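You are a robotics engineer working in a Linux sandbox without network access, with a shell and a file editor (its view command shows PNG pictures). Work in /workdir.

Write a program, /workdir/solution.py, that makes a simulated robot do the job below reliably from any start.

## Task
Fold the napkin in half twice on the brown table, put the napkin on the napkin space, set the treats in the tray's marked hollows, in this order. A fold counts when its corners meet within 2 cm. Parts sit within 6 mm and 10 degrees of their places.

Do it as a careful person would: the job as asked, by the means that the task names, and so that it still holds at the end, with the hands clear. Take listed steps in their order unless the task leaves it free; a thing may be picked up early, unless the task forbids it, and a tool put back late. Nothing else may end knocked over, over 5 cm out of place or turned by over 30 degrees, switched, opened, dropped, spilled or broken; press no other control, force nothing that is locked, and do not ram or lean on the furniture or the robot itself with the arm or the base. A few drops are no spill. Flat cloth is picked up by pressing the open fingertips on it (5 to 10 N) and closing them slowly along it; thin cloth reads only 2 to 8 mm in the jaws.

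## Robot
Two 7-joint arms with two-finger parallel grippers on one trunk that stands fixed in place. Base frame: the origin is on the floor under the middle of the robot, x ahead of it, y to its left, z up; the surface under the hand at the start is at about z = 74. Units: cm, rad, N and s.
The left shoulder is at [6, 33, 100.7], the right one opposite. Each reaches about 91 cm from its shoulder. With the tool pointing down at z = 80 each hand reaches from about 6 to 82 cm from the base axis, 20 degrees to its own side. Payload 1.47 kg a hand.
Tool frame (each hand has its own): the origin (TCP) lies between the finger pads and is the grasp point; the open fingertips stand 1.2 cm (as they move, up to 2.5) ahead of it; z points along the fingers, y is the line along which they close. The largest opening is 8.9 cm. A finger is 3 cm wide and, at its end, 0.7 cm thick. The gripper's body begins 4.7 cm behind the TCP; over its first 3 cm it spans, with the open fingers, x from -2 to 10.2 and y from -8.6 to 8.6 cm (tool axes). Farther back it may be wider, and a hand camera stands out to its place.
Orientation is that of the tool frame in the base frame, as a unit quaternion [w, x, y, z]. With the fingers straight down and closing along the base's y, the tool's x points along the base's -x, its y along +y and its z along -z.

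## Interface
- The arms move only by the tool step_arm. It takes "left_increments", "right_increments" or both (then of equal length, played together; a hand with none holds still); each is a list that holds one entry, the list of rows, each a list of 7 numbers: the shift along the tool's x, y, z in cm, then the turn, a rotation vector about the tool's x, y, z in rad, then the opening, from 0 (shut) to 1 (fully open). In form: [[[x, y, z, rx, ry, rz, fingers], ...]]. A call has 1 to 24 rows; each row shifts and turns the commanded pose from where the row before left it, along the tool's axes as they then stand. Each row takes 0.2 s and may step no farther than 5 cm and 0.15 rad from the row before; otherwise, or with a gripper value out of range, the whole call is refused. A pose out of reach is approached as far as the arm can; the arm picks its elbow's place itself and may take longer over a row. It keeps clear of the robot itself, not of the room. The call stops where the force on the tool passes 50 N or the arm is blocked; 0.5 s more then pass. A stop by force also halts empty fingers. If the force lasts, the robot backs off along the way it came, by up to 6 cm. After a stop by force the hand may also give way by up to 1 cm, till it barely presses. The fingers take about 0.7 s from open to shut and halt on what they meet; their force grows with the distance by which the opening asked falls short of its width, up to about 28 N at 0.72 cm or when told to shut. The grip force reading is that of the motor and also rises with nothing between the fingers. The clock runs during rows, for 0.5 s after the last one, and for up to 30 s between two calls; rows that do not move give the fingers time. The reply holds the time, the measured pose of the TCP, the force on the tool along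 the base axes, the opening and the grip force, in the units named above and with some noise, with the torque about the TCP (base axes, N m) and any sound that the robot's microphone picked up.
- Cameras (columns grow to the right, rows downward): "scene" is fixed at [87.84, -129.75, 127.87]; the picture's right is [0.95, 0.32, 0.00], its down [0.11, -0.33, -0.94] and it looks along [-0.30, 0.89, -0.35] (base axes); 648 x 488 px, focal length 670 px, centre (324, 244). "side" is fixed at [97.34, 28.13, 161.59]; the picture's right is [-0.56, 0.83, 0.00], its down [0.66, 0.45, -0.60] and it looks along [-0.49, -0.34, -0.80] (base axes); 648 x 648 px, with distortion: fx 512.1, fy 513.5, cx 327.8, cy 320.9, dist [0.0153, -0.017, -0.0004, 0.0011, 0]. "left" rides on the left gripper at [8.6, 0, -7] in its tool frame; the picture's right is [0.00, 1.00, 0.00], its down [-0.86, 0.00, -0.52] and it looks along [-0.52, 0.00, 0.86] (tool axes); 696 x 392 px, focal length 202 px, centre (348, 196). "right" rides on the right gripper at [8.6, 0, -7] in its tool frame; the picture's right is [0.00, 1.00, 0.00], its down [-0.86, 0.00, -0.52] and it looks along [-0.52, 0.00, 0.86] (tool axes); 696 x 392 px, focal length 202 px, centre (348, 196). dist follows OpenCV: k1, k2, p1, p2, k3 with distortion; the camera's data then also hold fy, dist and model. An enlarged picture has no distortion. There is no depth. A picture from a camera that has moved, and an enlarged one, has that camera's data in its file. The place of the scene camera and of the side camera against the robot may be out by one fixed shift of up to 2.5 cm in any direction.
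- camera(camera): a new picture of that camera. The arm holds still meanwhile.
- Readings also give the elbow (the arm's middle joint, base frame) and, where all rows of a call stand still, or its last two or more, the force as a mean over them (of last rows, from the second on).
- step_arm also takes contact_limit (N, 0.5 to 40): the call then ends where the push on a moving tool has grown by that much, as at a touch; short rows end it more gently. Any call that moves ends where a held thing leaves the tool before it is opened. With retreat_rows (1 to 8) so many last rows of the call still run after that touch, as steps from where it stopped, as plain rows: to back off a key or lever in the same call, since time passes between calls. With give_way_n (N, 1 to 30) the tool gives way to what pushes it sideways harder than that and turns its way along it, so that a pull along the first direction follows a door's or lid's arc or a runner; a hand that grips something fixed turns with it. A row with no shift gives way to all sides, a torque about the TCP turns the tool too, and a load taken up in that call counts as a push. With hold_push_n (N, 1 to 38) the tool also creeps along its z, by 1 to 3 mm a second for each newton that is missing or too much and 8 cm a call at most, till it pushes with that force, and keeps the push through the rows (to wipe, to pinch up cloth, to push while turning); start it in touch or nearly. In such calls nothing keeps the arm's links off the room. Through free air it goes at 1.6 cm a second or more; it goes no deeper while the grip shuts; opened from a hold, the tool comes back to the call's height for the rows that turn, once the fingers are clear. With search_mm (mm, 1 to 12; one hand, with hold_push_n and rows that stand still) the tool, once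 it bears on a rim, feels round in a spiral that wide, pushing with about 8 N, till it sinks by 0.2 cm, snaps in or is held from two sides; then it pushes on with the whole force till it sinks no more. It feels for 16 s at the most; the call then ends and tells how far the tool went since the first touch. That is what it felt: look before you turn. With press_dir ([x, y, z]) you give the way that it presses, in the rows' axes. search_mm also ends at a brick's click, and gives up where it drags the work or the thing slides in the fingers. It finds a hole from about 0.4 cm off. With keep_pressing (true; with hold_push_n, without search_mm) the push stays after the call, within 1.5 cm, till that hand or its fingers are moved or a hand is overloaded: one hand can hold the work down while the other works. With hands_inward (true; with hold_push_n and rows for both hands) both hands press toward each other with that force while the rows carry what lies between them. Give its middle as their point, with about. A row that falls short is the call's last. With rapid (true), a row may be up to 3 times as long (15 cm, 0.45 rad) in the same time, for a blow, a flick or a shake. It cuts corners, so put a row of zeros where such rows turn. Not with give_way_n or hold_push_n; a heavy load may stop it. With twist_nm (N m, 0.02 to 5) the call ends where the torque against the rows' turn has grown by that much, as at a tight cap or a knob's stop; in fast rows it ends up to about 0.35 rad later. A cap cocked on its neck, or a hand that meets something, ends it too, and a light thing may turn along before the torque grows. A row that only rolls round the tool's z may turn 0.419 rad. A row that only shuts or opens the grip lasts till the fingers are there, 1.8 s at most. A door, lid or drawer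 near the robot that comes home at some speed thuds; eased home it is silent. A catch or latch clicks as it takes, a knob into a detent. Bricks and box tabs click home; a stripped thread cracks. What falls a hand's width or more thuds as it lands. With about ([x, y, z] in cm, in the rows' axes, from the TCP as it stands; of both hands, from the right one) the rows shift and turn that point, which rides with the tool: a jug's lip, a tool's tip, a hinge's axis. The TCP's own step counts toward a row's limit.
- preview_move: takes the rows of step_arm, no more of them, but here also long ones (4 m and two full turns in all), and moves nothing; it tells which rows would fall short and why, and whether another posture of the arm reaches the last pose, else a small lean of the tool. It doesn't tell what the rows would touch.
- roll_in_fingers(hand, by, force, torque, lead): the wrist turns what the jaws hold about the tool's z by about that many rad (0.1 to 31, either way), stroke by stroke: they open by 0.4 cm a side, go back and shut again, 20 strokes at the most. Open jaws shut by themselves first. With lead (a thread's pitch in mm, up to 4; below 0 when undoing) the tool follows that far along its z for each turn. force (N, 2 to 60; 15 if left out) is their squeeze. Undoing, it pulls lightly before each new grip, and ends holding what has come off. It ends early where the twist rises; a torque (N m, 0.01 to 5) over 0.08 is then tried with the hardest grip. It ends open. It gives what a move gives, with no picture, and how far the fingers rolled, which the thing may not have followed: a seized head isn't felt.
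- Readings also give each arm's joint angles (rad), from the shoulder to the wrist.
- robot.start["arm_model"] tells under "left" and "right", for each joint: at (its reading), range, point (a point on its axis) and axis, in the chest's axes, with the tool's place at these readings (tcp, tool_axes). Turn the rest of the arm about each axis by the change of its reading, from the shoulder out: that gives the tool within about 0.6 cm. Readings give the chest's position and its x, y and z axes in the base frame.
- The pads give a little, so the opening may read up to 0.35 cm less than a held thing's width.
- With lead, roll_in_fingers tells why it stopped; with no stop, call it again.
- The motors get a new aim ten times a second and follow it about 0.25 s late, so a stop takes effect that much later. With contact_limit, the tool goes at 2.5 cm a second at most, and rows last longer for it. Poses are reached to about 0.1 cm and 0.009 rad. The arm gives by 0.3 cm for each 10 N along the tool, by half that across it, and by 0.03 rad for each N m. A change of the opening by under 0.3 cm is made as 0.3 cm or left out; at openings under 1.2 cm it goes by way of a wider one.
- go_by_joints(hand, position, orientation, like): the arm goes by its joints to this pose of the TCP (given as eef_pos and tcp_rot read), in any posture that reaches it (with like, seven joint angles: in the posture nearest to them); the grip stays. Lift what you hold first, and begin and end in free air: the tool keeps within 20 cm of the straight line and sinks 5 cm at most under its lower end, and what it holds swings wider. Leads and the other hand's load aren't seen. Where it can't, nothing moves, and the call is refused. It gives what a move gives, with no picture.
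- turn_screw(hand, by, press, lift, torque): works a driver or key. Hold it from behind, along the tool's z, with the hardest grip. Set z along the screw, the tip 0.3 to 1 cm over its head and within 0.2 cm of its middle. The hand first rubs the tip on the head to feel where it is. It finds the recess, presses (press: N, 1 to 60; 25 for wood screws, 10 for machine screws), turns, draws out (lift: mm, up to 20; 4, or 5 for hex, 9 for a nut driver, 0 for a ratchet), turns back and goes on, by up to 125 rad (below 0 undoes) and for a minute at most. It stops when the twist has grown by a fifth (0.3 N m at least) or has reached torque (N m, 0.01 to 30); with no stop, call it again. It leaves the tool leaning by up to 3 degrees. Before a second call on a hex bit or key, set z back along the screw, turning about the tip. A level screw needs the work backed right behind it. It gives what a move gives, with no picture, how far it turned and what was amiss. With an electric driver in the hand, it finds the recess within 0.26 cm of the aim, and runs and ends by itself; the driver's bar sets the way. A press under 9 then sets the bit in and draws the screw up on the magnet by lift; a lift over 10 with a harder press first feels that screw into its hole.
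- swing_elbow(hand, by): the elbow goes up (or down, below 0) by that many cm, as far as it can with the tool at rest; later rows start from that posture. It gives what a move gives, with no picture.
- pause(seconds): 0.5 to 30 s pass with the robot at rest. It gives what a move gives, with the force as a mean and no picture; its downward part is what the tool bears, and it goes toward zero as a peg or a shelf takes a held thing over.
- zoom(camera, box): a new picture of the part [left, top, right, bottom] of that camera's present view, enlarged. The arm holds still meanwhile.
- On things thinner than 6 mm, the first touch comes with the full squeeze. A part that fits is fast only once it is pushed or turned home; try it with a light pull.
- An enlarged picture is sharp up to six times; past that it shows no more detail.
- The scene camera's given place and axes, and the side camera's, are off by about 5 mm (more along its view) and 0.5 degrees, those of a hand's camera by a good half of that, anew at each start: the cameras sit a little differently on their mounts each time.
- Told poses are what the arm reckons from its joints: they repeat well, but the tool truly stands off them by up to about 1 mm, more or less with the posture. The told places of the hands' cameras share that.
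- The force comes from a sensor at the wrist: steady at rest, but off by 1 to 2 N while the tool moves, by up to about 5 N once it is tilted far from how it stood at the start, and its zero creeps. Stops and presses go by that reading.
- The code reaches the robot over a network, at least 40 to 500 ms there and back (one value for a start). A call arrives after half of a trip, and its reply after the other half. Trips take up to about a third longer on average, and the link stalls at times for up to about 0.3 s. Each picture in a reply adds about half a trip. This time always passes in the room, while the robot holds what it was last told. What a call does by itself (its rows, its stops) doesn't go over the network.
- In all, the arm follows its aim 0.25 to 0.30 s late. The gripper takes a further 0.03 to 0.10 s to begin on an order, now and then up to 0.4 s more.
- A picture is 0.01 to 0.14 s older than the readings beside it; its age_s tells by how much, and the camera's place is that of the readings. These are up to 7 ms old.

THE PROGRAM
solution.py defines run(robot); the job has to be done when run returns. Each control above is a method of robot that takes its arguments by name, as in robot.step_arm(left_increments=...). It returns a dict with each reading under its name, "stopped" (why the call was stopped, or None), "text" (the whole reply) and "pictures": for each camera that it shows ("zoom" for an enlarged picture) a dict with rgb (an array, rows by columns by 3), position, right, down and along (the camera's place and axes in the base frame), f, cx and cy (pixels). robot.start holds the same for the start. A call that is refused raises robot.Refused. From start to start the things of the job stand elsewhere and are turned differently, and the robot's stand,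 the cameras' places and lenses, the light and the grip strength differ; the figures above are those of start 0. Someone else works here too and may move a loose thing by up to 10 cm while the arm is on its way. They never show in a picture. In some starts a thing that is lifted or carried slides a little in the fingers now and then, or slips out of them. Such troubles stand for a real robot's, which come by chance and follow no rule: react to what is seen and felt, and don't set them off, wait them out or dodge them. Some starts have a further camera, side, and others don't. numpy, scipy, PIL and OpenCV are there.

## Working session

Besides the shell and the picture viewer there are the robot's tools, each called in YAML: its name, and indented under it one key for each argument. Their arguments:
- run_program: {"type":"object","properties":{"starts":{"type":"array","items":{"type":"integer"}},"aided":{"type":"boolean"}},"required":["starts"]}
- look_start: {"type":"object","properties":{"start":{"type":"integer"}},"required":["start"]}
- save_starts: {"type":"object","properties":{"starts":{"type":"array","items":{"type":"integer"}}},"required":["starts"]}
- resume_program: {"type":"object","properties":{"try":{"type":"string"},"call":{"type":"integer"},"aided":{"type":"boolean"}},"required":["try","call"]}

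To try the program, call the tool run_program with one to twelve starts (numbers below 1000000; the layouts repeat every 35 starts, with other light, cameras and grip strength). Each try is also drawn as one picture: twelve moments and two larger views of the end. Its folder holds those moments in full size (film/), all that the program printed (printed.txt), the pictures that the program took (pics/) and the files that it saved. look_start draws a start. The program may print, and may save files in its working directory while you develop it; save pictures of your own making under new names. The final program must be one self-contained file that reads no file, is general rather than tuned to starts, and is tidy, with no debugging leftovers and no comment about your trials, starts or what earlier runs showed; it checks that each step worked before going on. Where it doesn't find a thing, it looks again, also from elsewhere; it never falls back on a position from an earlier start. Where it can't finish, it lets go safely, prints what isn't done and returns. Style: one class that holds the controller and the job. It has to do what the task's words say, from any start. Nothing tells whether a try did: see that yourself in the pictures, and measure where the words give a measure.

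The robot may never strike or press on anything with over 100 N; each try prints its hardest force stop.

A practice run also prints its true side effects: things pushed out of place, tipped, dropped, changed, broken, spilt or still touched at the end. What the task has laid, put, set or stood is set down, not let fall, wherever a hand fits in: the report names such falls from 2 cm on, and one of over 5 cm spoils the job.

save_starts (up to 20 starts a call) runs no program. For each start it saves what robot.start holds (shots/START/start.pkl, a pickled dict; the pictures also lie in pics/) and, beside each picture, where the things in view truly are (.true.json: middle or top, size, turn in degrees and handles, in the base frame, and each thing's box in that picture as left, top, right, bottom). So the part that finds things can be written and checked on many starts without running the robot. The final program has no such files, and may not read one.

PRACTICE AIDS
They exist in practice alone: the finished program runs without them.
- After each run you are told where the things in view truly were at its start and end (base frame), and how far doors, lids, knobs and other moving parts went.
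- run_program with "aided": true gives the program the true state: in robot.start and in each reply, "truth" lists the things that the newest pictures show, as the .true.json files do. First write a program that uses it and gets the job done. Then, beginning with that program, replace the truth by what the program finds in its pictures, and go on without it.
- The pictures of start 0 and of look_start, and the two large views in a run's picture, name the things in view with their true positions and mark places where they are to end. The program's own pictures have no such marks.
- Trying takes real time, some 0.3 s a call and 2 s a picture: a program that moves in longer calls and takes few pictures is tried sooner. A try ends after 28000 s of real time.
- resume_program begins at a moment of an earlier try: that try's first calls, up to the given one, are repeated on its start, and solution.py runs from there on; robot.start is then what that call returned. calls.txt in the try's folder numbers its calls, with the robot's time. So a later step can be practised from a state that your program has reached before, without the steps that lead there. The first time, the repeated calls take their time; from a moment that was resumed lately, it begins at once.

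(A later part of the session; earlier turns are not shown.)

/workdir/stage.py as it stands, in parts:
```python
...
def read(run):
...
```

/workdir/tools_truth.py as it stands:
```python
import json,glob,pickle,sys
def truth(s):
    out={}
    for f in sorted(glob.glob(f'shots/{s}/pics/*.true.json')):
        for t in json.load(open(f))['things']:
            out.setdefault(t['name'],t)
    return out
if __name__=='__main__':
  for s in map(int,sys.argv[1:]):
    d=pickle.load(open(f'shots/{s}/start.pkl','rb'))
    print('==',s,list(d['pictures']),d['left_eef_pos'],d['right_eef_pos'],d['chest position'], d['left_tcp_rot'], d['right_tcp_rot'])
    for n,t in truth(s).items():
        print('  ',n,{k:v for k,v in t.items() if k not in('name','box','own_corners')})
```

```bash
cd /workdir && cat exp/devbase.py exp/quick.py exp/job.py; cat tplan2.py; cat offs.py
```

```text
import pickle,time,traceback,os,re
np.set_printoptions(precision=2,suppress=True,linewidth=200,legacy='1.25')
def fmt(x):
    if isinstance(x,(float,np.floating)): return '%.2f'%x
    if isinstance(x,(tuple,list)): return '('+' '.join(map(fmt,x))+')'
    return str(x).replace('\n',' | ')
TN=dict(milk='small milk bottle',pie='mince pie',orange='small orange',apple='small apple',carrot='carrot',tray='wooden treat tray',napkin='napkin')
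class Dev(TreatTrayJob):
    def __init__(s,robot):
        super().__init__(robot); s.T={}; s.t0=time.time(); s.sheet=[]; s.start_no=int(re.search(r'start(\d+)',os.getcwd()).group(1)); s.eat(robot.start); s.n=0
    def eat(s,r):
        for t in r.get('truth') or []:
            k={v:k for k,v in TN.items()}.get(t['name'])
            if k: s.T[k]=t
    def note(s,*a):
        with open('log.txt','a') as f: print('%d|%.0f'%(s.n,s.now['time_s']),*map(fmt,a),file=f)
    def call(s,c,**k):
        s.n+=1
        try: r=super().call(c,**k)
        except s.robot.Refused as e: s.note('REFUSED',c,str(e)[:200]); raise
        s.eat(r)
        if r.get('stopped') and 'contact_limit' not in k: s.note('STOPPED',c,r['stopped'],r['text'][:200])
        if c=='zoom' and k['camera'] in HANDS:
            with open('cams.txt','a') as f: print(s.n,k['camera'],*s.mount[k['camera']],file=f)
        return r
    def follow(s,w,*a,**k):
        ok=super().follow(w,*a,**k)
        if not ok and not s.now['stopped']: s.note('SHORT',{h:(s.pose(h)[0]-w[-1][h][0]).round(1) for h in w[-1]},s.now['text'][:200])
        return ok
    def snapshot(s,tag,c,rad=24,cam='scene'):
        P=s.robot.start['pictures'][cam]; H,W=P['rgb'].shape[:2]
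        v=np.array(c,float)-P['position']; z=v@P['along']; u=P['cx']+P['f']*(v@P['right'])/z; w=P['cy']+P['f']*(v@P['down'])/z
        a=P['f']*rad/z; b=a*.75
        r=s.call('zoom',camera=cam,box=[int(np.clip(u-a,0,W-20)),int(np.clip(w-b,0,H-20)),int(np.clip(u+a,20,W)),int(np.clip(w+b,20,H))])
        im=cv2.resize(r['pictures']['zoom']['rgb'][...,::-1],(400,300),interpolation=cv2.INTER_AREA)
        cv2.putText(im,tag,(4,16),0,.55,(255,255,0),2); s.sheet.append(im)
        ims=s.sheet+[im*0]*(-len(s.sheet)%4)
        cv2.imwrite('sheet.png',np.vstack([np.hstack(ims[i:i+4]) for i in range(0,len(ims),4)]))
    def report_treats(s):
        out=[]
        if 'tray' not in s.T: return ''
        for n in WANTED:
            t=s.T[n]; h=placed(TREATS[n].hollow,np.array(s.T['tray']['centre']),s.tray[1])
            out.append('%s %.2f z%.1f t%s'%(n[:3],apart(t['centre'],h),t['centre'][2],t['tilt']))
        return ' '.join(out)
def guarded(f):
    def run(robot):
        j=Dev(robot)
        try: f(j)
        except Exception as e:
            j.note(traceback.format_exc()); print('EXC',repr(e)[:100])
    return run
class Dev(Dev):
    def cloth(s,tag,rad=16,c=None):
        m,a,size=s.napkin; s.snapshot(tag,m if c is None else c,rad)
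        t=s.T.get('napkin')
        if not t: return
        c=np.array(t['own_corners']); B=np.c_[heading(a),heading(a+90),UP]; k=(c-m)@B
        if size==STRIP: s.gap=max(np.linalg.norm(c[0]-c[3]),np.linalg.norm(c[1]-c[2]))
        else: s.gap=max(np.linalg.norm(p-q) for p in c for q in c)
        s.note('CLOTH',tag,'gap',s.gap,'along',k[:,0].round(1),'across',k[:,1].round(1),'z',c[:,2],'top',t['top_z'],'open',t['lies_open'],'ctr',((np.array(t['centre'])-m)@B).round(1),'at',m,a)
        s.gaps=getattr(s,'gaps',[])+['%s %.1f'%(tag,s.gap)]
    def see_napkin(s):
        before=s.napkin
        try: return super().see_napkin()
        finally:
            s.note('expected-off',(s.napkin[0]-before[0])@np.c_[heading(before[1]),heading(before[1]+90)],s.napkin[1]-before[1])
            s.cloth({OPEN:'open',STRIP:'strip',SQUARE:'square' if s.napkin[0][2]<74.5 else 'tray'}[s.napkin[2]],20 if s.napkin[2]!=SQUARE else 13)
    def lead(s,hold,steps):
        super().lead(hold,steps); s.note('led',[s.width(h) for h in hold.splay],'real %.0f'%(time.time()-s.t0))
        if len(steps)==10:
            s.snapshot('hang',steps[-1][0]-7*UP,18); t=s.T.get('napkin'); a=steps[-1][1]
            if t: s.note('HANG',((np.array(t['own_corners'])-steps[-1][0])@np.c_[heading(a),heading(a+90),UP]).T.round(1).tolist())
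    def pinch(s,fold,poses):
        super().pinch(fold,poses); s.ws=getattr(s,'ws',[])+[s.width(h) for h in poses]
class Dev(Dev):
    """cloth steps on the truth, for experiments"""
    shift1={'left':0,'right':0}; shift2={'left':(0,0),'right':(0,0)}
    def setup(s):
        TreatTrayJob.park(s,'left'); TreatTrayJob.park(s,'right')
        T=s.T; tr=T['tray']; s.tray=(at(tr['centre'],TRAY_TOP),tr['yaw'])
        for k in WANTED:
            if k in T: s.treats[k]=(at(T[k]['centre'],TABLE+TREATS[k].level),T[k]['yaw'])
        c=np.array(T['napkin']['own_corners']); a=180+wrap(bearing(c[3]+c[2]-c[0]-c[1]),90); s.napkin=(at(c.mean(0),TABLE),a,OPEN)
        th=np.r_[placed(rectangle(*OPEN),*s.napkin[:2]),s.things()]; s.bounds=th[:,:2].min(0),th[:,:2].max(0)
    def corners(s,c=None):
        s.snapshot('',s.napkin[0] if c is None else c,18); return np.array(s.T['napkin']['own_corners'])
    def view_tray(s): pass
    def see_napkin(s):
        m,a,size=s.napkin; c=s.corners()
        if size==STRIP: a+=wrap(bearing(c[2]-c[3])-a); m=at(placed((.1,-7.85),(c[2]+c[3])/2,a),m[2])
        if size==SQUARE: m=at(placed((1,-.65),np.array(s.T['napkin']['centre']),a),m[2])
        s.napkin=m,a,size; snap=s.snapshot; s.snapshot=lambda *a:0
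        s.cloth({OPEN:'open',STRIP:'strip',SQUARE:'square' if m[2]<74.5 else 'tray'}[size]); s.snapshot=snap
        return m,a
    def park(s,h):
        if s.napkin[2]==SQUARE: super().park(h)
    def aim(s,fold):
        hold,(middle,toward,_)=fold.hold,s.napkin
        hover=s.reaching(hold._replace(half=max(hold.half,11)),middle+13*UP,toward,0,fold.opening)
        if fold.size==STRIP:
            s.follow([{h:(s.pose(h)[0]+6*UP+(8 if h=='left' else -8)*heading(90),s.pose(h)[1],None) for h in HANDS}])
        for h in HANDS: s.travel(h,*hover[h])
        return {h:s.reaching(hold,placed(np.add(fold.offsets[h],s.shift2[h] if fold.size==STRIP else (s.shift1[h],0)),middle,toward),toward)[h] for h in HANDS}
    def offs(s,tag,tip,a):
        c=s.corners(tip-6*heading(a)); k=(c-at(tip,74))@np.c_[heading(a),heading(a+90),UP]
        s.note('OFF',tag,'gap',max(np.linalg.norm(p-q) for p in c for q in c),'along',k[:,0].round(1),'across',k[:,1].round(1),'z',k[:,2].round(1))
class Dev(Dev):
    def lead(s,hold,steps): TreatTrayJob.lead(s,hold,steps)
    def move_napkin(s):
        super().move_napkin(); d=s.napkin[1]; t=s.T['napkin']
        s.note('landed',(np.array(t['centre'])-placed(NAPKIN_SPACE,*s.tray))@np.c_[heading(d),heading(d+90)],'dir',d,'top',t['top_z'])
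@guarded
def run(j):
    j.note('VAR',j.start_no%35)
    try: j.work()
    finally:
        j.cloth('end',13); j.snapshot('end',j.tray[0],24); print(*getattr(j,'gaps',[]),j.report_treats(),'real %.0f'%(time.time()-j.t0))
import sys
import tplan, core as S, numpy as np, cv2
from core import *
from multiprocessing import Pool
def one(s):
    j,T=tplan.job(s); out=[]; j.note=lambda *a: out.append(a[1:]); info=[]
    im=np.full((400,400,3),255,'uint8'); px=lambda P:np.c_[200-np.array(P)[...,1].ravel()*3.2,400-(np.array(P)[...,0].ravel()-5)*3.2].astype(int)
    def dots(P,c):
        for p in px(P): cv2.circle(im,tuple(map(int,p)),1,c,-1)
    dots(j.things(),(0,0,0)); dots(placed(rectangle(*OPEN),*j.napkin[:2]),(160,160,160)); dots(placed(rectangle(SPACE_SIDE,SPACE_SIDE,1,NAPKIN_SPACE),*j.tray),(0,0,0))
    tb=T['brown table']; dots(placed(rectangle(*tb['size']),np.array(tb['top']),tb['yaw']),(0,100,200))
    def rep(W):
        sp=np.array([[j.spare_reach(h,*w[h][:2]) for h in w] for w in W])
        return 'far %.0f near %.0f room %.1f'%(sp.min(),64.9-sp.max(),min(clearance(*w[h][:2],5,j.obstacles() if W is WT else j.things()) for w in W for h in w))
    WT=None
    for fold,col in(FIRST_FOLD,(255,0,0)),(SECOND_FOLD,(0,0,255)):
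        middle,toward=j.napkin[:2]; hold=fold.hold; end,d,lean=j.plan_fold(fold,middle,toward)
        st=sum(laying(hold,middle,toward,end,d,lean),[]); W=[j.reaching(hold,middle,toward)]+[j.reaching(hold,*x) for x in st]
        j.napkin=(end-fold.behind*heading(d),d+fold.quarter,fold.result); dots(placed(rectangle(*fold.result),*j.napkin[:2]),col)
        for w in W: dots([w[h][0] for h in w],col)
        info.append('%.1f %s %s'%(out[-1][0],out[-1][1].round().astype(int),rep(W)))
    m,a=j.napkin[:2]; h,st=j.plan_transfer(placed((0,.7),m,a),a); st=sum(st,[]); WT=[j.reaching(h,*x) for x in st+leaving(*st[-1])]
    for w in WT: dots([w[h][0] for h in w],(0,160,0))
    cv2.putText(im,str(s),(4,102),0,.8,(0,0,0),2)
    return im[80:],' | '.join([str(s)]+info+[rep(WT),' '.join('%.1f/%.0f/%.0f'%x for x in out[-1][0])])
if __name__=='__main__':
    R=Pool(2).map(one,list(map(int,sys.argv[1:])) or range(20)); ims=[r[0] for r in R]
    for r in R: print(r[1])
    ims+=[ims[0]*0]*(-len(ims)%5); cv2.imwrite('v/m.png',np.vstack([np.hstack(ims[i:i+5]) for i in range(0,len(ims),5)]))
import sys,glob,re,numpy as np
np.set_printoptions(precision=1,suppress=True,linewidth=220,floatmode='fixed',sign=' ')
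for p in sys.argv[1:]:
  for r in sorted(glob.glob(f'runs/{p}_*')):
    t=open(r+'/log.txt').read(); print(r[5:],re.findall(r' VAR (.*)',t),re.findall(r' (?:w|scoop) (.*)',t),'EXC' if 'Traceback' in t else '',t.count('STOPPED')); last=None
    for tag,g,al,ac,z in re.findall(r'OFF (\S+) gap ([\d.]+) along \[(.*?)\] across \[(.*?)\] z \[(.*?)\]',t):
        al,ac,z=(np.array(x.split(),float) for x in(al,ac,z)); v=np.r_[al-al.mean(),ac-ac.mean()]
        print('  %-8s %.1f'%(tag,float(g)),v,'%5.1f %4.1f z%.1f'%(al.mean(),ac.mean(),z.max()),'' if last is None else 'd%.2f'%np.sqrt(((v-last)**2).mean())); last=v
```

```bash
cd /workdir
python offs.py 064 | cut -c1-150; for r in runs/064_*; do echo $r $(grep -h " plan " $r/log.txt | sed 's/.*plan//' | tr '\n' ' ') $(grep -h "pinch" $r/log.txt | sed 's/.*pinch//') $(grep -h "CLOTH strip" $r/log.txt | sed 's/.*CLOTH//;s/top.*//'); done | cut -c1-330
```

```text
064_start2310 ['X 2.50'] ['(0.20 0.00 1.80) [-0.03  0.04 -0.28]', '0.29', '[-0.9  0.1] 76.20']  0
  free     0.8 [-0.2 -0.2  0.4 -0.1  0.2 -0.4  0.1  0.2] -12.9  8.0 z0.4 
  slid     0.9 [-0.2 -0.2  0.6 -0.1  0.1 -0.5  0.1  0.3] -12.8  8.1 z0.5 d0.08
  tray     1.1 [-0.4 -0.1  0.4  0.1  0.3 -0.4 -0.5  0.5] -12.4  7.9 z0.9 d0.25
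064_start2314 ['X 2.50'] ['(1.40 -0.30 2.90) [-0.02  0.01 -0.33]', '0.20', '[-1.1  0.1] 76.30']  0
  free     1.4 [-0.1 -0.2  0.3 -0.1 -0.2  0.3  0.6 -0.7] -13.2  7.7 z0.2 
  slid     3.8 [-0.6 -0.6  1.7 -0.6 -0.6  0.1  1.7 -1.1] -12.7  8.0 z1.5 d0.72
  tray     1.6 [-0.3 -0.3  0.9 -0.3 -0.3  0.4  0.5 -0.6] -12.9  7.4 z1.0 d0.59
064_start2317 ['X 2.50'] ['(1.10 0.10 3.10) [-0.09  0.02 -0.35]', '0.22', '[-0.8  0.4] 76.50']  0
  free     0.8 [-0.1 -0.3  0.2  0.2 -0.1 -0.0  0.2 -0.0] -13.0  8.0 z0.6 
  slid     0.9 [-0.1 -0.3  0.1  0.3 -0.3 -0.1  0.2  0.1] -12.9  8.0 z0.7 d0.09
  tray     0.6 [-0.1 -0.2  0.1  0.1 -0.0  0.1 -0.0 -0.0] -12.2  8.3 z1.4 d0.16
064_start2354 ['X 5'] ['(1.20 -0.10 4.40) [ 0.09  0.06 -0.36]', '0.24', '[-0.5  0.3] 77.60']  0
  free     3.0 [ 0.0 -0.5  0.2  0.2  1.5 -0.7 -1.5  0.6] -13.2  7.4 z0.1 
  slid     2.2 [ 0.0 -0.6  0.4  0.1  1.4 -0.7 -0.8  0.2] -13.1  7.9 z0.1 d0.30
  tray     2.4 [ 0.2 -0.6  0.2  0.2  1.6 -0.6 -0.8 -0.0] -11.9  7.7 z0.9 d0.15
064_start2358 ['X 5'] ['(1.00 0.10 4.90) [ 0.13  0.06 -0.4 ]', '0.23', '[-0.6  0.2] 76.60']  0
  free     0.9 [-0.1 -0.3  0.1  0.3  0.2 -0.4 -0.1  0.2] -13.4  7.6 z0.2 
  slid     1.1 [-0.2 -0.4  0.2  0.3  0.1 -0.5  0.0  0.3] -13.4  7.9 z0.2 d0.09
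  tray     0.9 [-0.1 -0.1  0.1  0.2  0.4 -0.4 -0.5  0.4] -12.7  7.4 z1.0 d0.24
064_start2362 ['X 5'] ['(1.20 -0.10 4.20) [ 0.13  0.09 -0.35]', '0.33', '[-0.7 -0. ] 76.90']  0
  free     0.9 [-0.2  0.3  0.3 -0.4  0.2  0.3 -0.4 -0.1] -13.2  7.6 z0.1 
  slid     2.1 [-0.6 -0.0  1.3 -0.6 -0.2  0.2  0.3 -0.3] -12.9  8.2 z0.1 d0.51
  tray     1.2 [-0.4  0.1  0.7 -0.4  0.2 -0.0 -0.3  0.1] -12.3  7.3 z0.9 d0.39
064_start2380 ['Y 0'] ['0.17', '| '] EXC 0
  free     1.3 [-0.4  0.5  0.2 -0.1 -0.2  0.4  0.4 -0.5] -12.6  8.1 z0.6 
064_start2384 ['Y 0'] ['0.26', '[-0.3 -0.2] 76.60']  0
  free     1.5 [-0.6  0.2  0.6 -0.1 -0.7  0.6  0.3 -0.2] -12.5  8.2 z0.4 
  tray     1.1 [-0.5  0.2  0.0  0.2 -0.3  0.5 -0.4  0.2] -12.0  7.1 z1.0 d0.41
064_start2387 ['Y 0'] ['0.24', '[-0.4 -0.4] 76.50']  0
  free     1.7 [-0.9  0.6  0.8 -0.3 -0.1 -0.1  0.2  0.0] -12.2  8.8 z0.1 
  tray     1.6 [-0.9  0.7  0.6 -0.3 -0.0 -0.1  0.2 -0.0] -12.0  7.3 z0.9 d0.08
064_start2389 ['Y 0'] ['0.23', '[-0.9 -0.1] 77.10']  0
  free     3.6 [-1.3 -0.1  2.2 -0.9 -0.1 -0.1  0.8 -0.6] -11.4  8.9 z0.1 
  tray     1.7 [-0.5  0.0  0.4 -0.1  0.6  0.2 -0.8  0.1] -11.9  7.6 z0.9 d1.01
064_start2393 ['Y 0'] ['0.20', '[-0.5 -0.2] 76.60']  0
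  free     2.2 [-0.9  0.5  0.8 -0.5 -0.6  0.4  0.7 -0.5] -12.6  8.2 z0.7 
  tray     1.4 [-0.7  0.8  0.2 -0.2 -0.2  0.4  0.2 -0.3] -12.2  7.4 z1.0 d0.36
064_start2397 ['Y 0'] ['0.24', '[-0.6 -0. ] 76.40']  0
  free     1.7 [-0.4  0.2  0.8 -0.4 -0.0 -0.0  0.6 -0.5] -11.7  9.1 z0.3 
  tray     0.7 [-0.2  0.4  0.0 -0.2  0.2  0.1 -0.2 -0.2] -10.9  8.6 z0.9 d0.46
runs/064_start2310 0.33 [ 50.44 16.83 108.67 35.18] 109 0.19 [ 46.49 9.03 200.75 23.53] 93 ((left 0.15) (right 0.15)) ((left 0.25) (right 0.25)) strip gap 0.17 along [-16. 15.9 15.9 -16.1] across [7.9 7.9 7.9 7.8] z [74. 74. 74.1 74.1]
runs/064_start2314 0.30 [ 47.43 18.87 109.11 33.97] 114 0.19 [ 46.12 8.25 200.93 24.39] 109 ((left 0.15) (right 0.20)) ((left 0.24) (right 0.24)) strip gap 0.82 along [-16.1 15.6 15.6 -15.8] across [7.7 8. 7.9 7.8] z [74. 74. 74.8 74. ]
runs/064_start2317 0.31 [ 49.31 17.35 112.14 34.63] 243 0.19 [ 46.34 8.66 200.47 23.97] 111 ((left 0.15) (right 0.15)) ((left 0.22) (right 0.18)) strip gap 0.37 along [-16.2 15.6 15.8 -16. ] across [7.6 8.1 7.9 7.8] z [74. 74. 74.1 74.2]
runs/064_start2354 0.12 [ 45.45 11.22 109.4 33.57] 110 0.19 [ 46.35 8.93 200.8 23.39] 92 ((left 0.16) (right 0.16)) ((left 0.19) (right 0.19)) strip gap 0.71 along [-15.9 16.1 15.8 -16. ] across [8.5 8.2 7.9 7.8] z [74. 74. 74.1 74. ]
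runs/064_start2358 0.21 [ 46.78 15.59 109.5 33.3 ] 118 0.19 [ 46.34 8.71 200.92 23.84] 100 ((left 0.17) (right 0.17)) ((left 0.23) (right 0.23)) strip gap 0.14 along [-16. 15.8 15.8 -16. ] across [7.8 7.9 7.8 7.9] z [74. 74. 74.1 74.1]
runs/064_start2362 0.27 [ 49.15 15.44 111.1 35.09] 133 0.19 [ 46.19 8.42 200.87 24.22] 105 ((left 0.15) (right 0.15)) ((left 0.24) (right 0.24)) strip gap 0.42 along [-16.1 15.7 15.9 -16.1] across [7.8 8.2 7.9 7.8] z [74. 74. 74. 74.1]
runs/064_start2380 0.33 [ 50.44 16.83 108.67 35.18] 109 ((left 0.17) (right 0.17)) ((left 0.24) (right 0.19)) strip gap 0.37 along [-16.2 15.6 15.8 -16. ] across [7.6 8.1 7.8 7.9] z [74. 74. 74.1 74. ]
runs/064_start2384 0.30 [ 47.38 18.86 109.29 33.47] 119 ((left 0.17) (right 0.17)) ((left 0.23) (right 0.20)) strip gap 0.52 along [-16.1 15.7 15.8 -16. ] across [7.3 8.2 7.9 7.8] z [74. 74. 74.3 74.1]
runs/064_start2387 0.31 [ 49.31 17.35 112.14 34.63] 243 ((left 0.16) (right 0.16)) ((left 0.24) (right 0.20)) strip gap 0.37 along [-16.1 15.8 15.8 -16. ] across [7.9 8.2 7.9 7.8] z [74. 74. 74.1 74.1]
runs/064_start2389 0.12 [ 45.45 11.22 109.4 33.57] 110 ((left 0.17) (right 0.17)) ((left 0.23) (right 0.20)) strip gap 0.14 along [-16.1 15.9 15.9 -16.1] across [7.9 7.9 7.8 7.9] z [74. 74. 74.1 74.1]
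runs/064_start2393 0.20 [ 46.76 15.58 109.32 33.48] 127 ((left 0.15) (right 0.15)) ((left 0.24) (right 0.24)) strip gap 0.42 along [-16.3 15.6 15.9 -16.1] across [7.5 8. 7.9 7.8] z [74.1 74. 74.1 74.2]
runs/064_start2397 0.27 [ 49.15 15.44 111.1 35.09] 133 ((left 0.16) (right 0.16)) ((left 0.24) (right 0.24)) strip gap 0.28 along [-16.1 15.9 15.9 -16.1] across [8.1 8. 7.8 7.9] z [74. 74. 74.2 74.1]
```

```bash
cd /workdir && cat tplan.py | head -30; cat build.py
```

```text
import core,pickle,numpy as np,time,sys,cv2
from core import *
from tools_truth import truth
np.set_printoptions(precision=1,suppress=True,linewidth=200,legacy='1.25')
N=dict(milk='small milk bottle',pie='mince pie',orange='small orange',apple='small apple',carrot='carrot')
ims=[]
def job(s):
    class R: pass
    R.start=pickle.load(open(f'shots/{s}/start.pkl','rb')); j=core.TreatTrayJob(R); T=truth(s)
    tr=T['wooden treat tray']; j.tray=(at(tr['centre'],TRAY_TOP),tr['yaw'])
    for k,n in N.items():
        if n in T: j.treats[k]=(at(T[n]['centre'],TABLE+TREATS[k].level),T[n]['yaw'])
    c=np.array(T['napkin']['own_corners']); a=180+wrap(bearing(c[3]+c[2]-c[0]-c[1]),90); j.napkin=(at(c.mean(0),TABLE),a,OPEN)
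    th=np.r_[placed(rectangle(*OPEN),*j.napkin[:2]),j.things()]; j.bounds=th[:,:2].min(0),th[:,:2].max(0)
    return j,T
if __name__=='__main__':
  for s in map(int,sys.argv[1:] or range(20)):
    j,T=job(s); out=[]; j.note=lambda *a: out.append(a[1:])
    im=np.full((400,400,3),255,'uint8'); px=lambda P:np.c_[200-np.array(P)[...,1].ravel()*3.2,400-(np.array(P)[...,0].ravel()-5)*4*.8].astype(int)
    def dots(P,c):
        for p in px(P): cv2.circle(im,tuple(map(int,p)),1,c,-1)
    dots(j.things(),(0,0,0)); dots(placed(rectangle(*OPEN),*j.napkin[:2]),(160,160,160))
    tb=T['brown table']; dots(placed(rectangle(*tb['size']),np.array(tb['top']),tb['yaw']),(0,100,200)); t=time.time(); info=[]
    for fold,col in(FIRST_FOLD,(255,0,0)),(SECOND_FOLD,(0,0,255)):
        middle,toward=j.napkin[:2]
        hold=fold.hold; end,d,lean=j.plan_fold(fold,middle,toward)
        st=laying(hold,middle,toward,end,d,lean); W=[on_crease(hold,middle,toward)]+[on_crease(hold,*x) for x in st]
        info.append('sp%d reach %.1f room %.1f'%(hold.splay['right'],min(j.spare_reach(h,*w[h][:2]) for w in W for h in w),min(clearance(*w[h][:2],5,j.things()) for w in W for h in w)))
        for w in W: dots([w[h][0] for h in w],col)
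        j.napkin=(end-fold.behind*heading(d),d+fold.quarter,fold.result); dots(placed(rectangle(*fold.result),*j.napkin[:2]),col)
import sys,glob,re
core=''.join(open(f).read() for f in sorted(glob.glob('/workdir/src/*.py')))
clean=re.sub(r'(?m)^ *self\.note\(.*\n','',core).replace('\n    def note(self, *a):\n        pass\n','')
assert '.note(' not in clean and 'def note(' not in clean
open('/workdir/core.py','w').write(core)
tail=''.join(open(f).read() for f in ['/workdir/exp/devbase.py']+sys.argv[1:])
open('/workdir/solution.py','w').write(core+tail if len(sys.argv)>1 else clean)
compile(open('/workdir/solution.py').read(),'solution.py','exec')
```

```bash
cd /workdir && cat > fw.py <<'E'
import sys,glob,re,numpy as np
np.set_printoptions(precision=1,suppress=True,linewidth=220,floatmode='fixed',sign=' ')
for p in sys.argv[1:]:
  for r in sorted(glob.glob(f'runs/{p}_*')):
    try: t=open(r+'/log.txt').read()
    except: continue
    W=re.findall(r'pinch \(\(left ([\d.]+)\) \(right ([\d.]+)\)\)',t)
    g=lambda tag:re.search(r'CLOTH %s gap ([\d.]+) along \[(.*?)\] across \[(.*?)\]'%tag,t)
    a,b=g('strip'),g('square')
    if not(a and b): continue
    f=lambda m:[np.array(m.group(k).split(),float) for k in(2,3)]
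    (sa,sc),(qa,qc)=f(a),f(b); st=int(r.split('start')[1])
    print(r[5:8],'L%2d'%(st%35),'/'.join(W[-1]) if W else '','strip',np.array([sa[0]-sa[3],sa[1]-sa[2],sc[0]-sc[3],sc[1]-sc[2]]),'sq',b.group(1)[:4],qa-qa.mean(),qc-qc.mean(),re.findall(r' VAR (.*)',t)[0][:20])
E
python fw.py 057 058 059 060 061 063 064
```

```text
057 L 3 0.23/0.23 strip [ 0.0  0.1  0.0  0.1] sq 0.89 [-0.2 -0.1  0.5 -0.2] [ 0.2 -0.4  0.2  0.1] o80
057 L22 0.31/0.24 strip [-0.2  0.0 -0.4  0.0] sq 1.04 [-0.2 -0.2  0.6 -0.1] [-0.1 -0.1  0.3 -0.1] o80
057 L28 0.24/0.24 strip [ 0.1  0.0  0.1  0.4] sq 1.34 [ 0.2 -0.4  0.4 -0.1] [ 0.4  0.0  0.4 -0.8] o80
057 L 3 0.24/0.24 strip [-0.1 -0.3 -0.2  0.6] sq 1.02 [-0.3 -0.0  0.3  0.1] [-0.4  0.3  0.5 -0.3] o89
057 L22 0.23/0.23 strip [ 0.0  0.1  0.1 -0.1] sq 1.21 [ 0.1 -0.3  0.2 -0.1] [ 0.4 -0.7  0.0  0.1] o89
057 L28 0.19/0.19 strip [ 0.2  0.2  0.3  0.3] sq 1.02 [-0.1 -0.2  0.1  0.2] [ 0.4 -0.5 -0.4  0.4] o89
057 L 3 0.23/0.20 strip [ 0.0 -0.2 -0.1  0.1] sq 0.84 [-0.1 -0.0  0.4 -0.3] [ 0.1 -0.1  0.1 -0.0] o74
057 L22 0.32/0.24 strip [ 0.1  0.0  0.0  0.0] sq 0.87 [-0.3  0.1  0.4 -0.4] [ 0.0  0.3 -0.1 -0.3] o74
057 L28 0.24/0.24 strip [ 0.0 -0.2  0.0  0.1] sq 1.15 [-0.1 -0.6  0.3  0.2] [ 0.2 -0.3 -0.0  0.2] o74
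057 L 3 0.23/0.20 strip [-0.1  0.1  0.2  0.0] sq 0.92 [-0.5  0.1  0.3  0.0] [-0.2  0.2  0.3 -0.4] o84
057 L22 0.25/0.25 strip [-0.3 -0.1  0.0  0.2] sq 0.89 [-0.2 -0.5  0.2  0.4] [-0.1  0.0  0.0  0.1] o84
057 L28 0.23/0.23 strip [-0.3 -0.2 -0.3  0.1] sq 0.64 [-0.2 -0.3  0.2  0.2] [-0.1 -0.0  0.3 -0.1] o84
058 L 0 0.24/0.20 strip [-0.2  0.0 -0.2  0.1] sq 1.17 [-0.3 -0.2  0.7 -0.1] [ 0.2 -0.4  0.3 -0.0] base
058 L 3 0.23/0.20 strip [-0.1 -0.3 -0.2  0.2] sq 1.58 [-0.6  0.8  0.5 -0.7] [-0.0  0.1  0.3 -0.3] base
058 L 5 0.24/0.19 strip [ 0.1  0.0 -0.2  0.2] sq 1.00 [ 0.1 -0.6  0.1  0.4] [-0.2 -0.2  0.2  0.1] base
058 L 7 0.24/0.20 strip [ 0.1  0.2 -0.2 -0.4] sq 1.20 [ 0.0 -0.4  0.0  0.3] [ 0.6 -0.5 -0.3  0.3] base
058 L22 0.20/0.23 strip [ 0.0 -0.1 -0.3  0.0] sq 0.92 [-0.3  0.4  0.4 -0.4] [-0.2  0.3  0.1 -0.2] base
058 L28 0.36/0.20 strip [ 0.1  0.0  0.1  0.0] sq 0.88 [-0.4  0.1  0.4 -0.2] [-0.0  0.1  0.2 -0.2] base
058 L 0 0.23/0.23 strip [ 0.6 -0.3 -0.4  0.4] sq 2.02 [ 0.3 -0.1  0.0 -0.2] [ 0.0  0.0  0.1 -0.1] deep
058 L 3 0.26/0.26 strip [-0.1  0.0 -0.1  0.3] sq 0.91 [-0.0 -0.2 -0.0  0.3] [ 0.1 -0.2 -0.2  0.3] deep
058 L 5 0.24/0.24 strip [-0.2 -0.1 -0.2  0.0] sq 1.20 [-0.6  0.2  0.5  0.1] [-0.3 -0.0  0.3  0.1] deep
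058 L 7 0.24/0.21 strip [ 0.0  0.2  0.3 -0.3] sq 1.35 [-0.5  0.1  0.7 -0.3] [-0.1 -0.1  0.4 -0.3] deep
058 L22 0.24/0.20 strip [ 0.1  0.3  0.3  0.0] sq 0.85 [-0.1 -0.3  0.4 -0.1] [ 0.4 -0.3 -0.0 -0.0] deep
058 L28 0.24/0.21 strip [-0.2 -0.2 -0.2  0.1] sq 1.48 [-0.6  0.1  0.6 -0.1] [-0.4  0.4  0.5 -0.4] deep
059 L 0 0.21/0.24 strip [ 0.0 -0.2  0.0  0.1] sq 0.71 [-0.2  0.1  0.2 -0.0] [ 0.3 -0.4 -0.0  0.2] d46
059 L 3 0.36/0.23 strip [ 0.0  0.0 -0.4  0.4] sq 1.02 [-0.3  0.3  0.3 -0.3] [-0.2  0.3  0.2 -0.5] d46
059 L 5 0.24/0.20 strip [ 0.1  0.0  0.0  0.0] sq 1.14 [-0.2  0.3  0.4 -0.5] [-0.0 -0.1  0.4 -0.2] d46
059 L 7 0.24/0.24 strip [-0.3  0.0 -0.1  0.2] sq 0.72 [-0.1 -0.2  0.4 -0.2] [ 0.3 -0.2  0.0 -0.2] d46
059 L22 0.24/0.20 strip [ 0.2  0.1  0.0  0.2] sq 1.51 [-0.1 -0.7  0.4  0.5] [ 0.0 -0.4 -0.1  0.4] d46
059 L28 0.26/0.19 strip [ 0.1  0.1  0.1 -0.2] sq 1.17 [-0.2  0.1  0.4 -0.1] [ 0.4 -0.8  0.1  0.2] d46
059 L 0 0.24/0.20 strip [ 0.2 -0.2 -0.4  0.3] sq 1.85 [-0.2 -0.6  1.1 -0.1] [-0.1 -0.4  0.3  0.2] d60
059 L 3 0.24/0.21 strip [-0.1 -0.2 -0.2  0.2] sq 0.95 [ 0.1 -0.3  0.1  0.2] [-0.2  0.2  0.4 -0.4] d60
059 L 5 0.19/0.26 strip [ 0.0  0.1  0.0  0.1] sq 2.22 [ 0.2 -0.9 -0.2  0.8] [ 0.3 -0.8 -0.2  0.7] d60
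059 L 7 0.32/0.21 strip [-0.7 -0.9  0.5  2.9] sq 2.65 [-1.0  0.9 -0.4  0.3] [ 0.5  0.9 -1.3 -0.1] d60
059 L22 0.23/0.23 strip [ 0.1 -0.5  0.0 -0.2] sq 0.71 [-0.4  0.1  0.1  0.2] [-0.0 -0.5  0.2  0.2] d60
059 L28 0.24/0.24 strip [-0.2  0.0  0.0  0.1] sq 1.95 [-0.2 -0.7 -0.1  0.9] [ 0.2 -0.6 -0.1  0.5] d60
060 L 0 0.33/0.20 strip [-0.1  0.0  0.0  0.2] sq 1.39 [-0.2 -0.2  0.5  0.1] [ 0.4 -1.0  0.2  0.3] l38
060 L 3 0.20/0.20 strip [ 0.9  0.9  2.1  0.9] sq 4.79 [ 0.5 -0.7  0.0  0.2] [ 2.1 -0.2 -2.0  0.1] l38
060 L 5 0.25/0.20 strip [ 0.0 -0.2 -0.5  0.2] sq 0.81 [-0.3  0.2  0.1 -0.1] [-0.0 -0.3  0.1  0.4] l38
060 L 7 0.24/0.20 strip [ 0.0 -0.2  0.0  0.3] sq 0.67 [-0.4  0.0  0.1  0.3] [ 0.0 -0.1 -0.1  0.1] l38
060 L22 0.24/0.20 strip [ 0.0  0.0 -0.1  0.0] sq 0.85 [-0.1 -0.2  0.3 -0.1] [ 0.2 -0.4  0.2  0.1] l38
060 L28 0.22/0.22 strip [-0.3 -0.2 -0.4  0.1] sq 0.83 [-0.4  0.4  0.4 -0.3] [-0.0 -0.1 -0.0  0.2] l38
060 L 0 0.23/0.23 strip [-0.1  0.1  0.1  0.1] sq 0.55 [-0.2 -0.0  0.2  0.1] [ 0.2 -0.2 -0.2  0.2] l24
060 L 3 0.23/0.21 strip [-0.1  0.0  0.1  0.1] sq 0.91 [-0.1 -0.3  0.2  0.2] [ 0.3 -0.4 -0.0  0.2] l24
060 L 5 0.24/0.20 strip [-0.1 -0.3 -0.1  0.3] sq 0.85 [-0.4  0.0  0.4  0.0] [ 0.2 -0.2  0.2 -0.0] l24
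060 L 7 0.20/0.24 strip [ 0.0 -0.1 -0.1  0.2] sq 0.52 [-0.2  0.0  0.3 -0.2] [ 0.2  0.1 -0.0 -0.1] l24
060 L22 0.29/0.26 strip [ 0.0  0.1  0.0 -0.1] sq 1.36 [-0.3 -0.3  0.1  0.6] [ 0.2 -0.5 -0.2  0.5] l24
060 L28 0.24/0.20 strip [-0.2 -0.1 -0.2  0.1] sq 0.81 [-0.4  0.3  0.3 -0.1] [ 0.1  0.0 -0.2  0.0] l24
061 L 5 0.23/0.20 strip [ 0.4 -0.7 -1.0 -1.2] sq 2.28 [-0.8  0.4  0.0  0.3] [-0.6 -1.0  0.3  1.2] m1
061 L 7 0.20/0.20 strip [-0.3 -0.5 -0.8  0.0] sq 1.10 [-0.5  0.5  0.0  0.0] [ 0.0 -0.4 -0.2  0.5] m1
061 L21 0.25/0.22 strip [ 0.3  0.3 -0.1 -0.6] sq 0.89 [-0.5  0.3  0.4 -0.2] [ 0.1 -0.3  0.4 -0.1] no
061 L24 0.23/0.21 strip [ 0.0  0.1 -0.4 -0.1] sq 0.81 [-0.2 -0.2  0.3 -0.1] [-0.0 -0.3  0.4 -0.0] no
061 L26 0.36/0.24 strip [-0.2 -0.1 -0.2  0.0] sq 1.73 [-0.2 -0.6 -0.1  0.8] [-0.2 -0.4  0.2  0.5] no
061 L28 0.23/0.32 strip [ 0.0  0.0 -0.3  0.0] sq 0.93 [-0.0 -0.2  0.4 -0.0] [ 0.2 -0.5 -0.0  0.4] no
063 L 0 0.25/0.20 strip [ 0.0 -0.2 -0.3  0.2] sq 1.03 [-0.4  0.4  0.0 -0.1] [-0.3  0.4  0.2 -0.3] one
063 L 4 0.25/0.25 strip [-0.2 -0.1 -0.2  0.3] sq 0.78 [-0.3  0.4  0.0 -0.1] [-0.0  0.3 -0.1 -0.1] one
063 L 7 0.23/0.21 strip [-0.1 -0.2 -0.1  0.1] sq 1.29 [-0.5  0.5  0.2 -0.2] [-0.3  0.2  0.5 -0.3] one
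063 L 9 0.24/0.24 strip [ 0.2  0.0  0.0  0.1] sq 1.93 [-0.2 -0.2  0.2  0.2] [ 0.8 -0.6 -1.0  0.9] one
063 L13 0.23/0.23 strip [-0.2 -0.1  0.0  0.4] sq 0.62 [-0.3  0.2  0.2 -0.2] [ 0.1  0.3 -0.2 -0.1] one
063 L17 0.24/0.24 strip [ 0.1  0.2  0.1 -0.1] sq 1.17 [-0.1 -0.3  0.4  0.0] [-0.1 -0.1  0.6 -0.3] one
063 L 0 0.23/0.20 strip [ 0.0 -0.3 -0.5  0.2] sq 1.51 [-0.4 -0.2  0.2  0.3] [-0.6 -0.0  0.5  0.2] two
063 L 4 0.24/0.21 strip [ 0.2  0.4  0.6  0.2] sq 1.50 [-0.2 -0.2  0.5 -0.0] [ 0.8 -0.7 -0.3  0.2] two
063 L 7 0.24/0.24 strip [ 0.2  0.1  0.2 -0.1] sq 1.84 [-0.2 -0.7  0.8  0.2] [ 0.2 -0.8  0.3  0.2] two
063 L 9 0.24/0.20 strip [ 0.0  0.2  0.1  0.1] sq 1.02 [-0.3 -0.3  0.0  0.6] [-0.0 -0.2 -0.0  0.3] two
063 L13 0.23/0.23 strip [ 0.2 -0.2 -0.1  0.2] sq 1.18 [-0.1  0.4  0.1 -0.2] [-0.3  0.3  0.2 -0.3] two
063 L17 0.24/0.20 strip [ 0.1 -0.2 -0.2  0.4] sq 0.68 [-0.3  0.3 -0.1  0.1] [ 0.1  0.3 -0.2 -0.1] two
064 L 0 0.25/0.25 strip [ 0.1  0.0  0.1  0.0] sq 0.81 [-0.2 -0.2  0.5 -0.0] [ 0.2 -0.4  0.1  0.2] X 2.50
064 L 4 0.24/0.24 strip [-0.3  0.0 -0.1  0.1] sq 1.42 [-0.1 -0.2  0.3 -0.1] [-0.2  0.3  0.6 -0.7] X 2.50
064 L 7 0.22/0.18 strip [-0.2 -0.2 -0.2  0.2] sq 0.81 [-0.1 -0.3  0.2  0.2] [-0.1 -0.0  0.2 -0.0] X 2.50
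064 L 9 0.19/0.19 strip [ 0.1  0.3  0.7  0.3] sq 2.95 [ 0.0 -0.5  0.2  0.2] [ 1.5 -0.7 -1.5  0.6] X 5
064 L13 0.23/0.23 strip [ 0.0  0.0 -0.1  0.1] sq 0.88 [-0.1 -0.3  0.1  0.3] [ 0.2 -0.4 -0.1  0.2] X 5
064 L17 0.24/0.24 strip [ 0.0 -0.2  0.0  0.3] sq 0.86 [-0.2  0.3  0.3 -0.4] [ 0.2  0.3 -0.4 -0.1] X 5
064 L 0 0.24/0.19 strip [-0.2 -0.2 -0.3  0.3] sq 1.29 [-0.4  0.5  0.2 -0.2] [-0.2  0.4  0.4 -0.5] Y 0
064 L 4 0.23/0.20 strip [-0.1 -0.1 -0.5  0.3] sq 1.61 [-0.7  0.2  0.7 -0.1] [-0.7  0.6  0.3 -0.2] Y 0
064 L 7 0.24/0.20 strip [-0.1  0.0  0.1  0.3] sq 1.73 [-1.0  0.6  0.8 -0.3] [-0.1 -0.1  0.2  0.0] Y 0
064 L 9 0.23/0.20 strip [ 0.0  0.0  0.0  0.1] sq 3.61 [-1.3 -0.1  2.2 -0.9] [-0.1 -0.1  0.8 -0.6] Y 0
064 L13 0.24/0.24 strip [-0.2 -0.3 -0.3  0.1] sq 2.22 [-0.9  0.5  0.8 -0.5] [-0.6  0.4  0.7 -0.5] Y 0
064 L17 0.24/0.24 strip [ 0.0  0.0  0.2  0.2] sq 1.66 [-0.4  0.2  0.8 -0.4] [-0.0 -0.0  0.6 -0.5] Y 0
```

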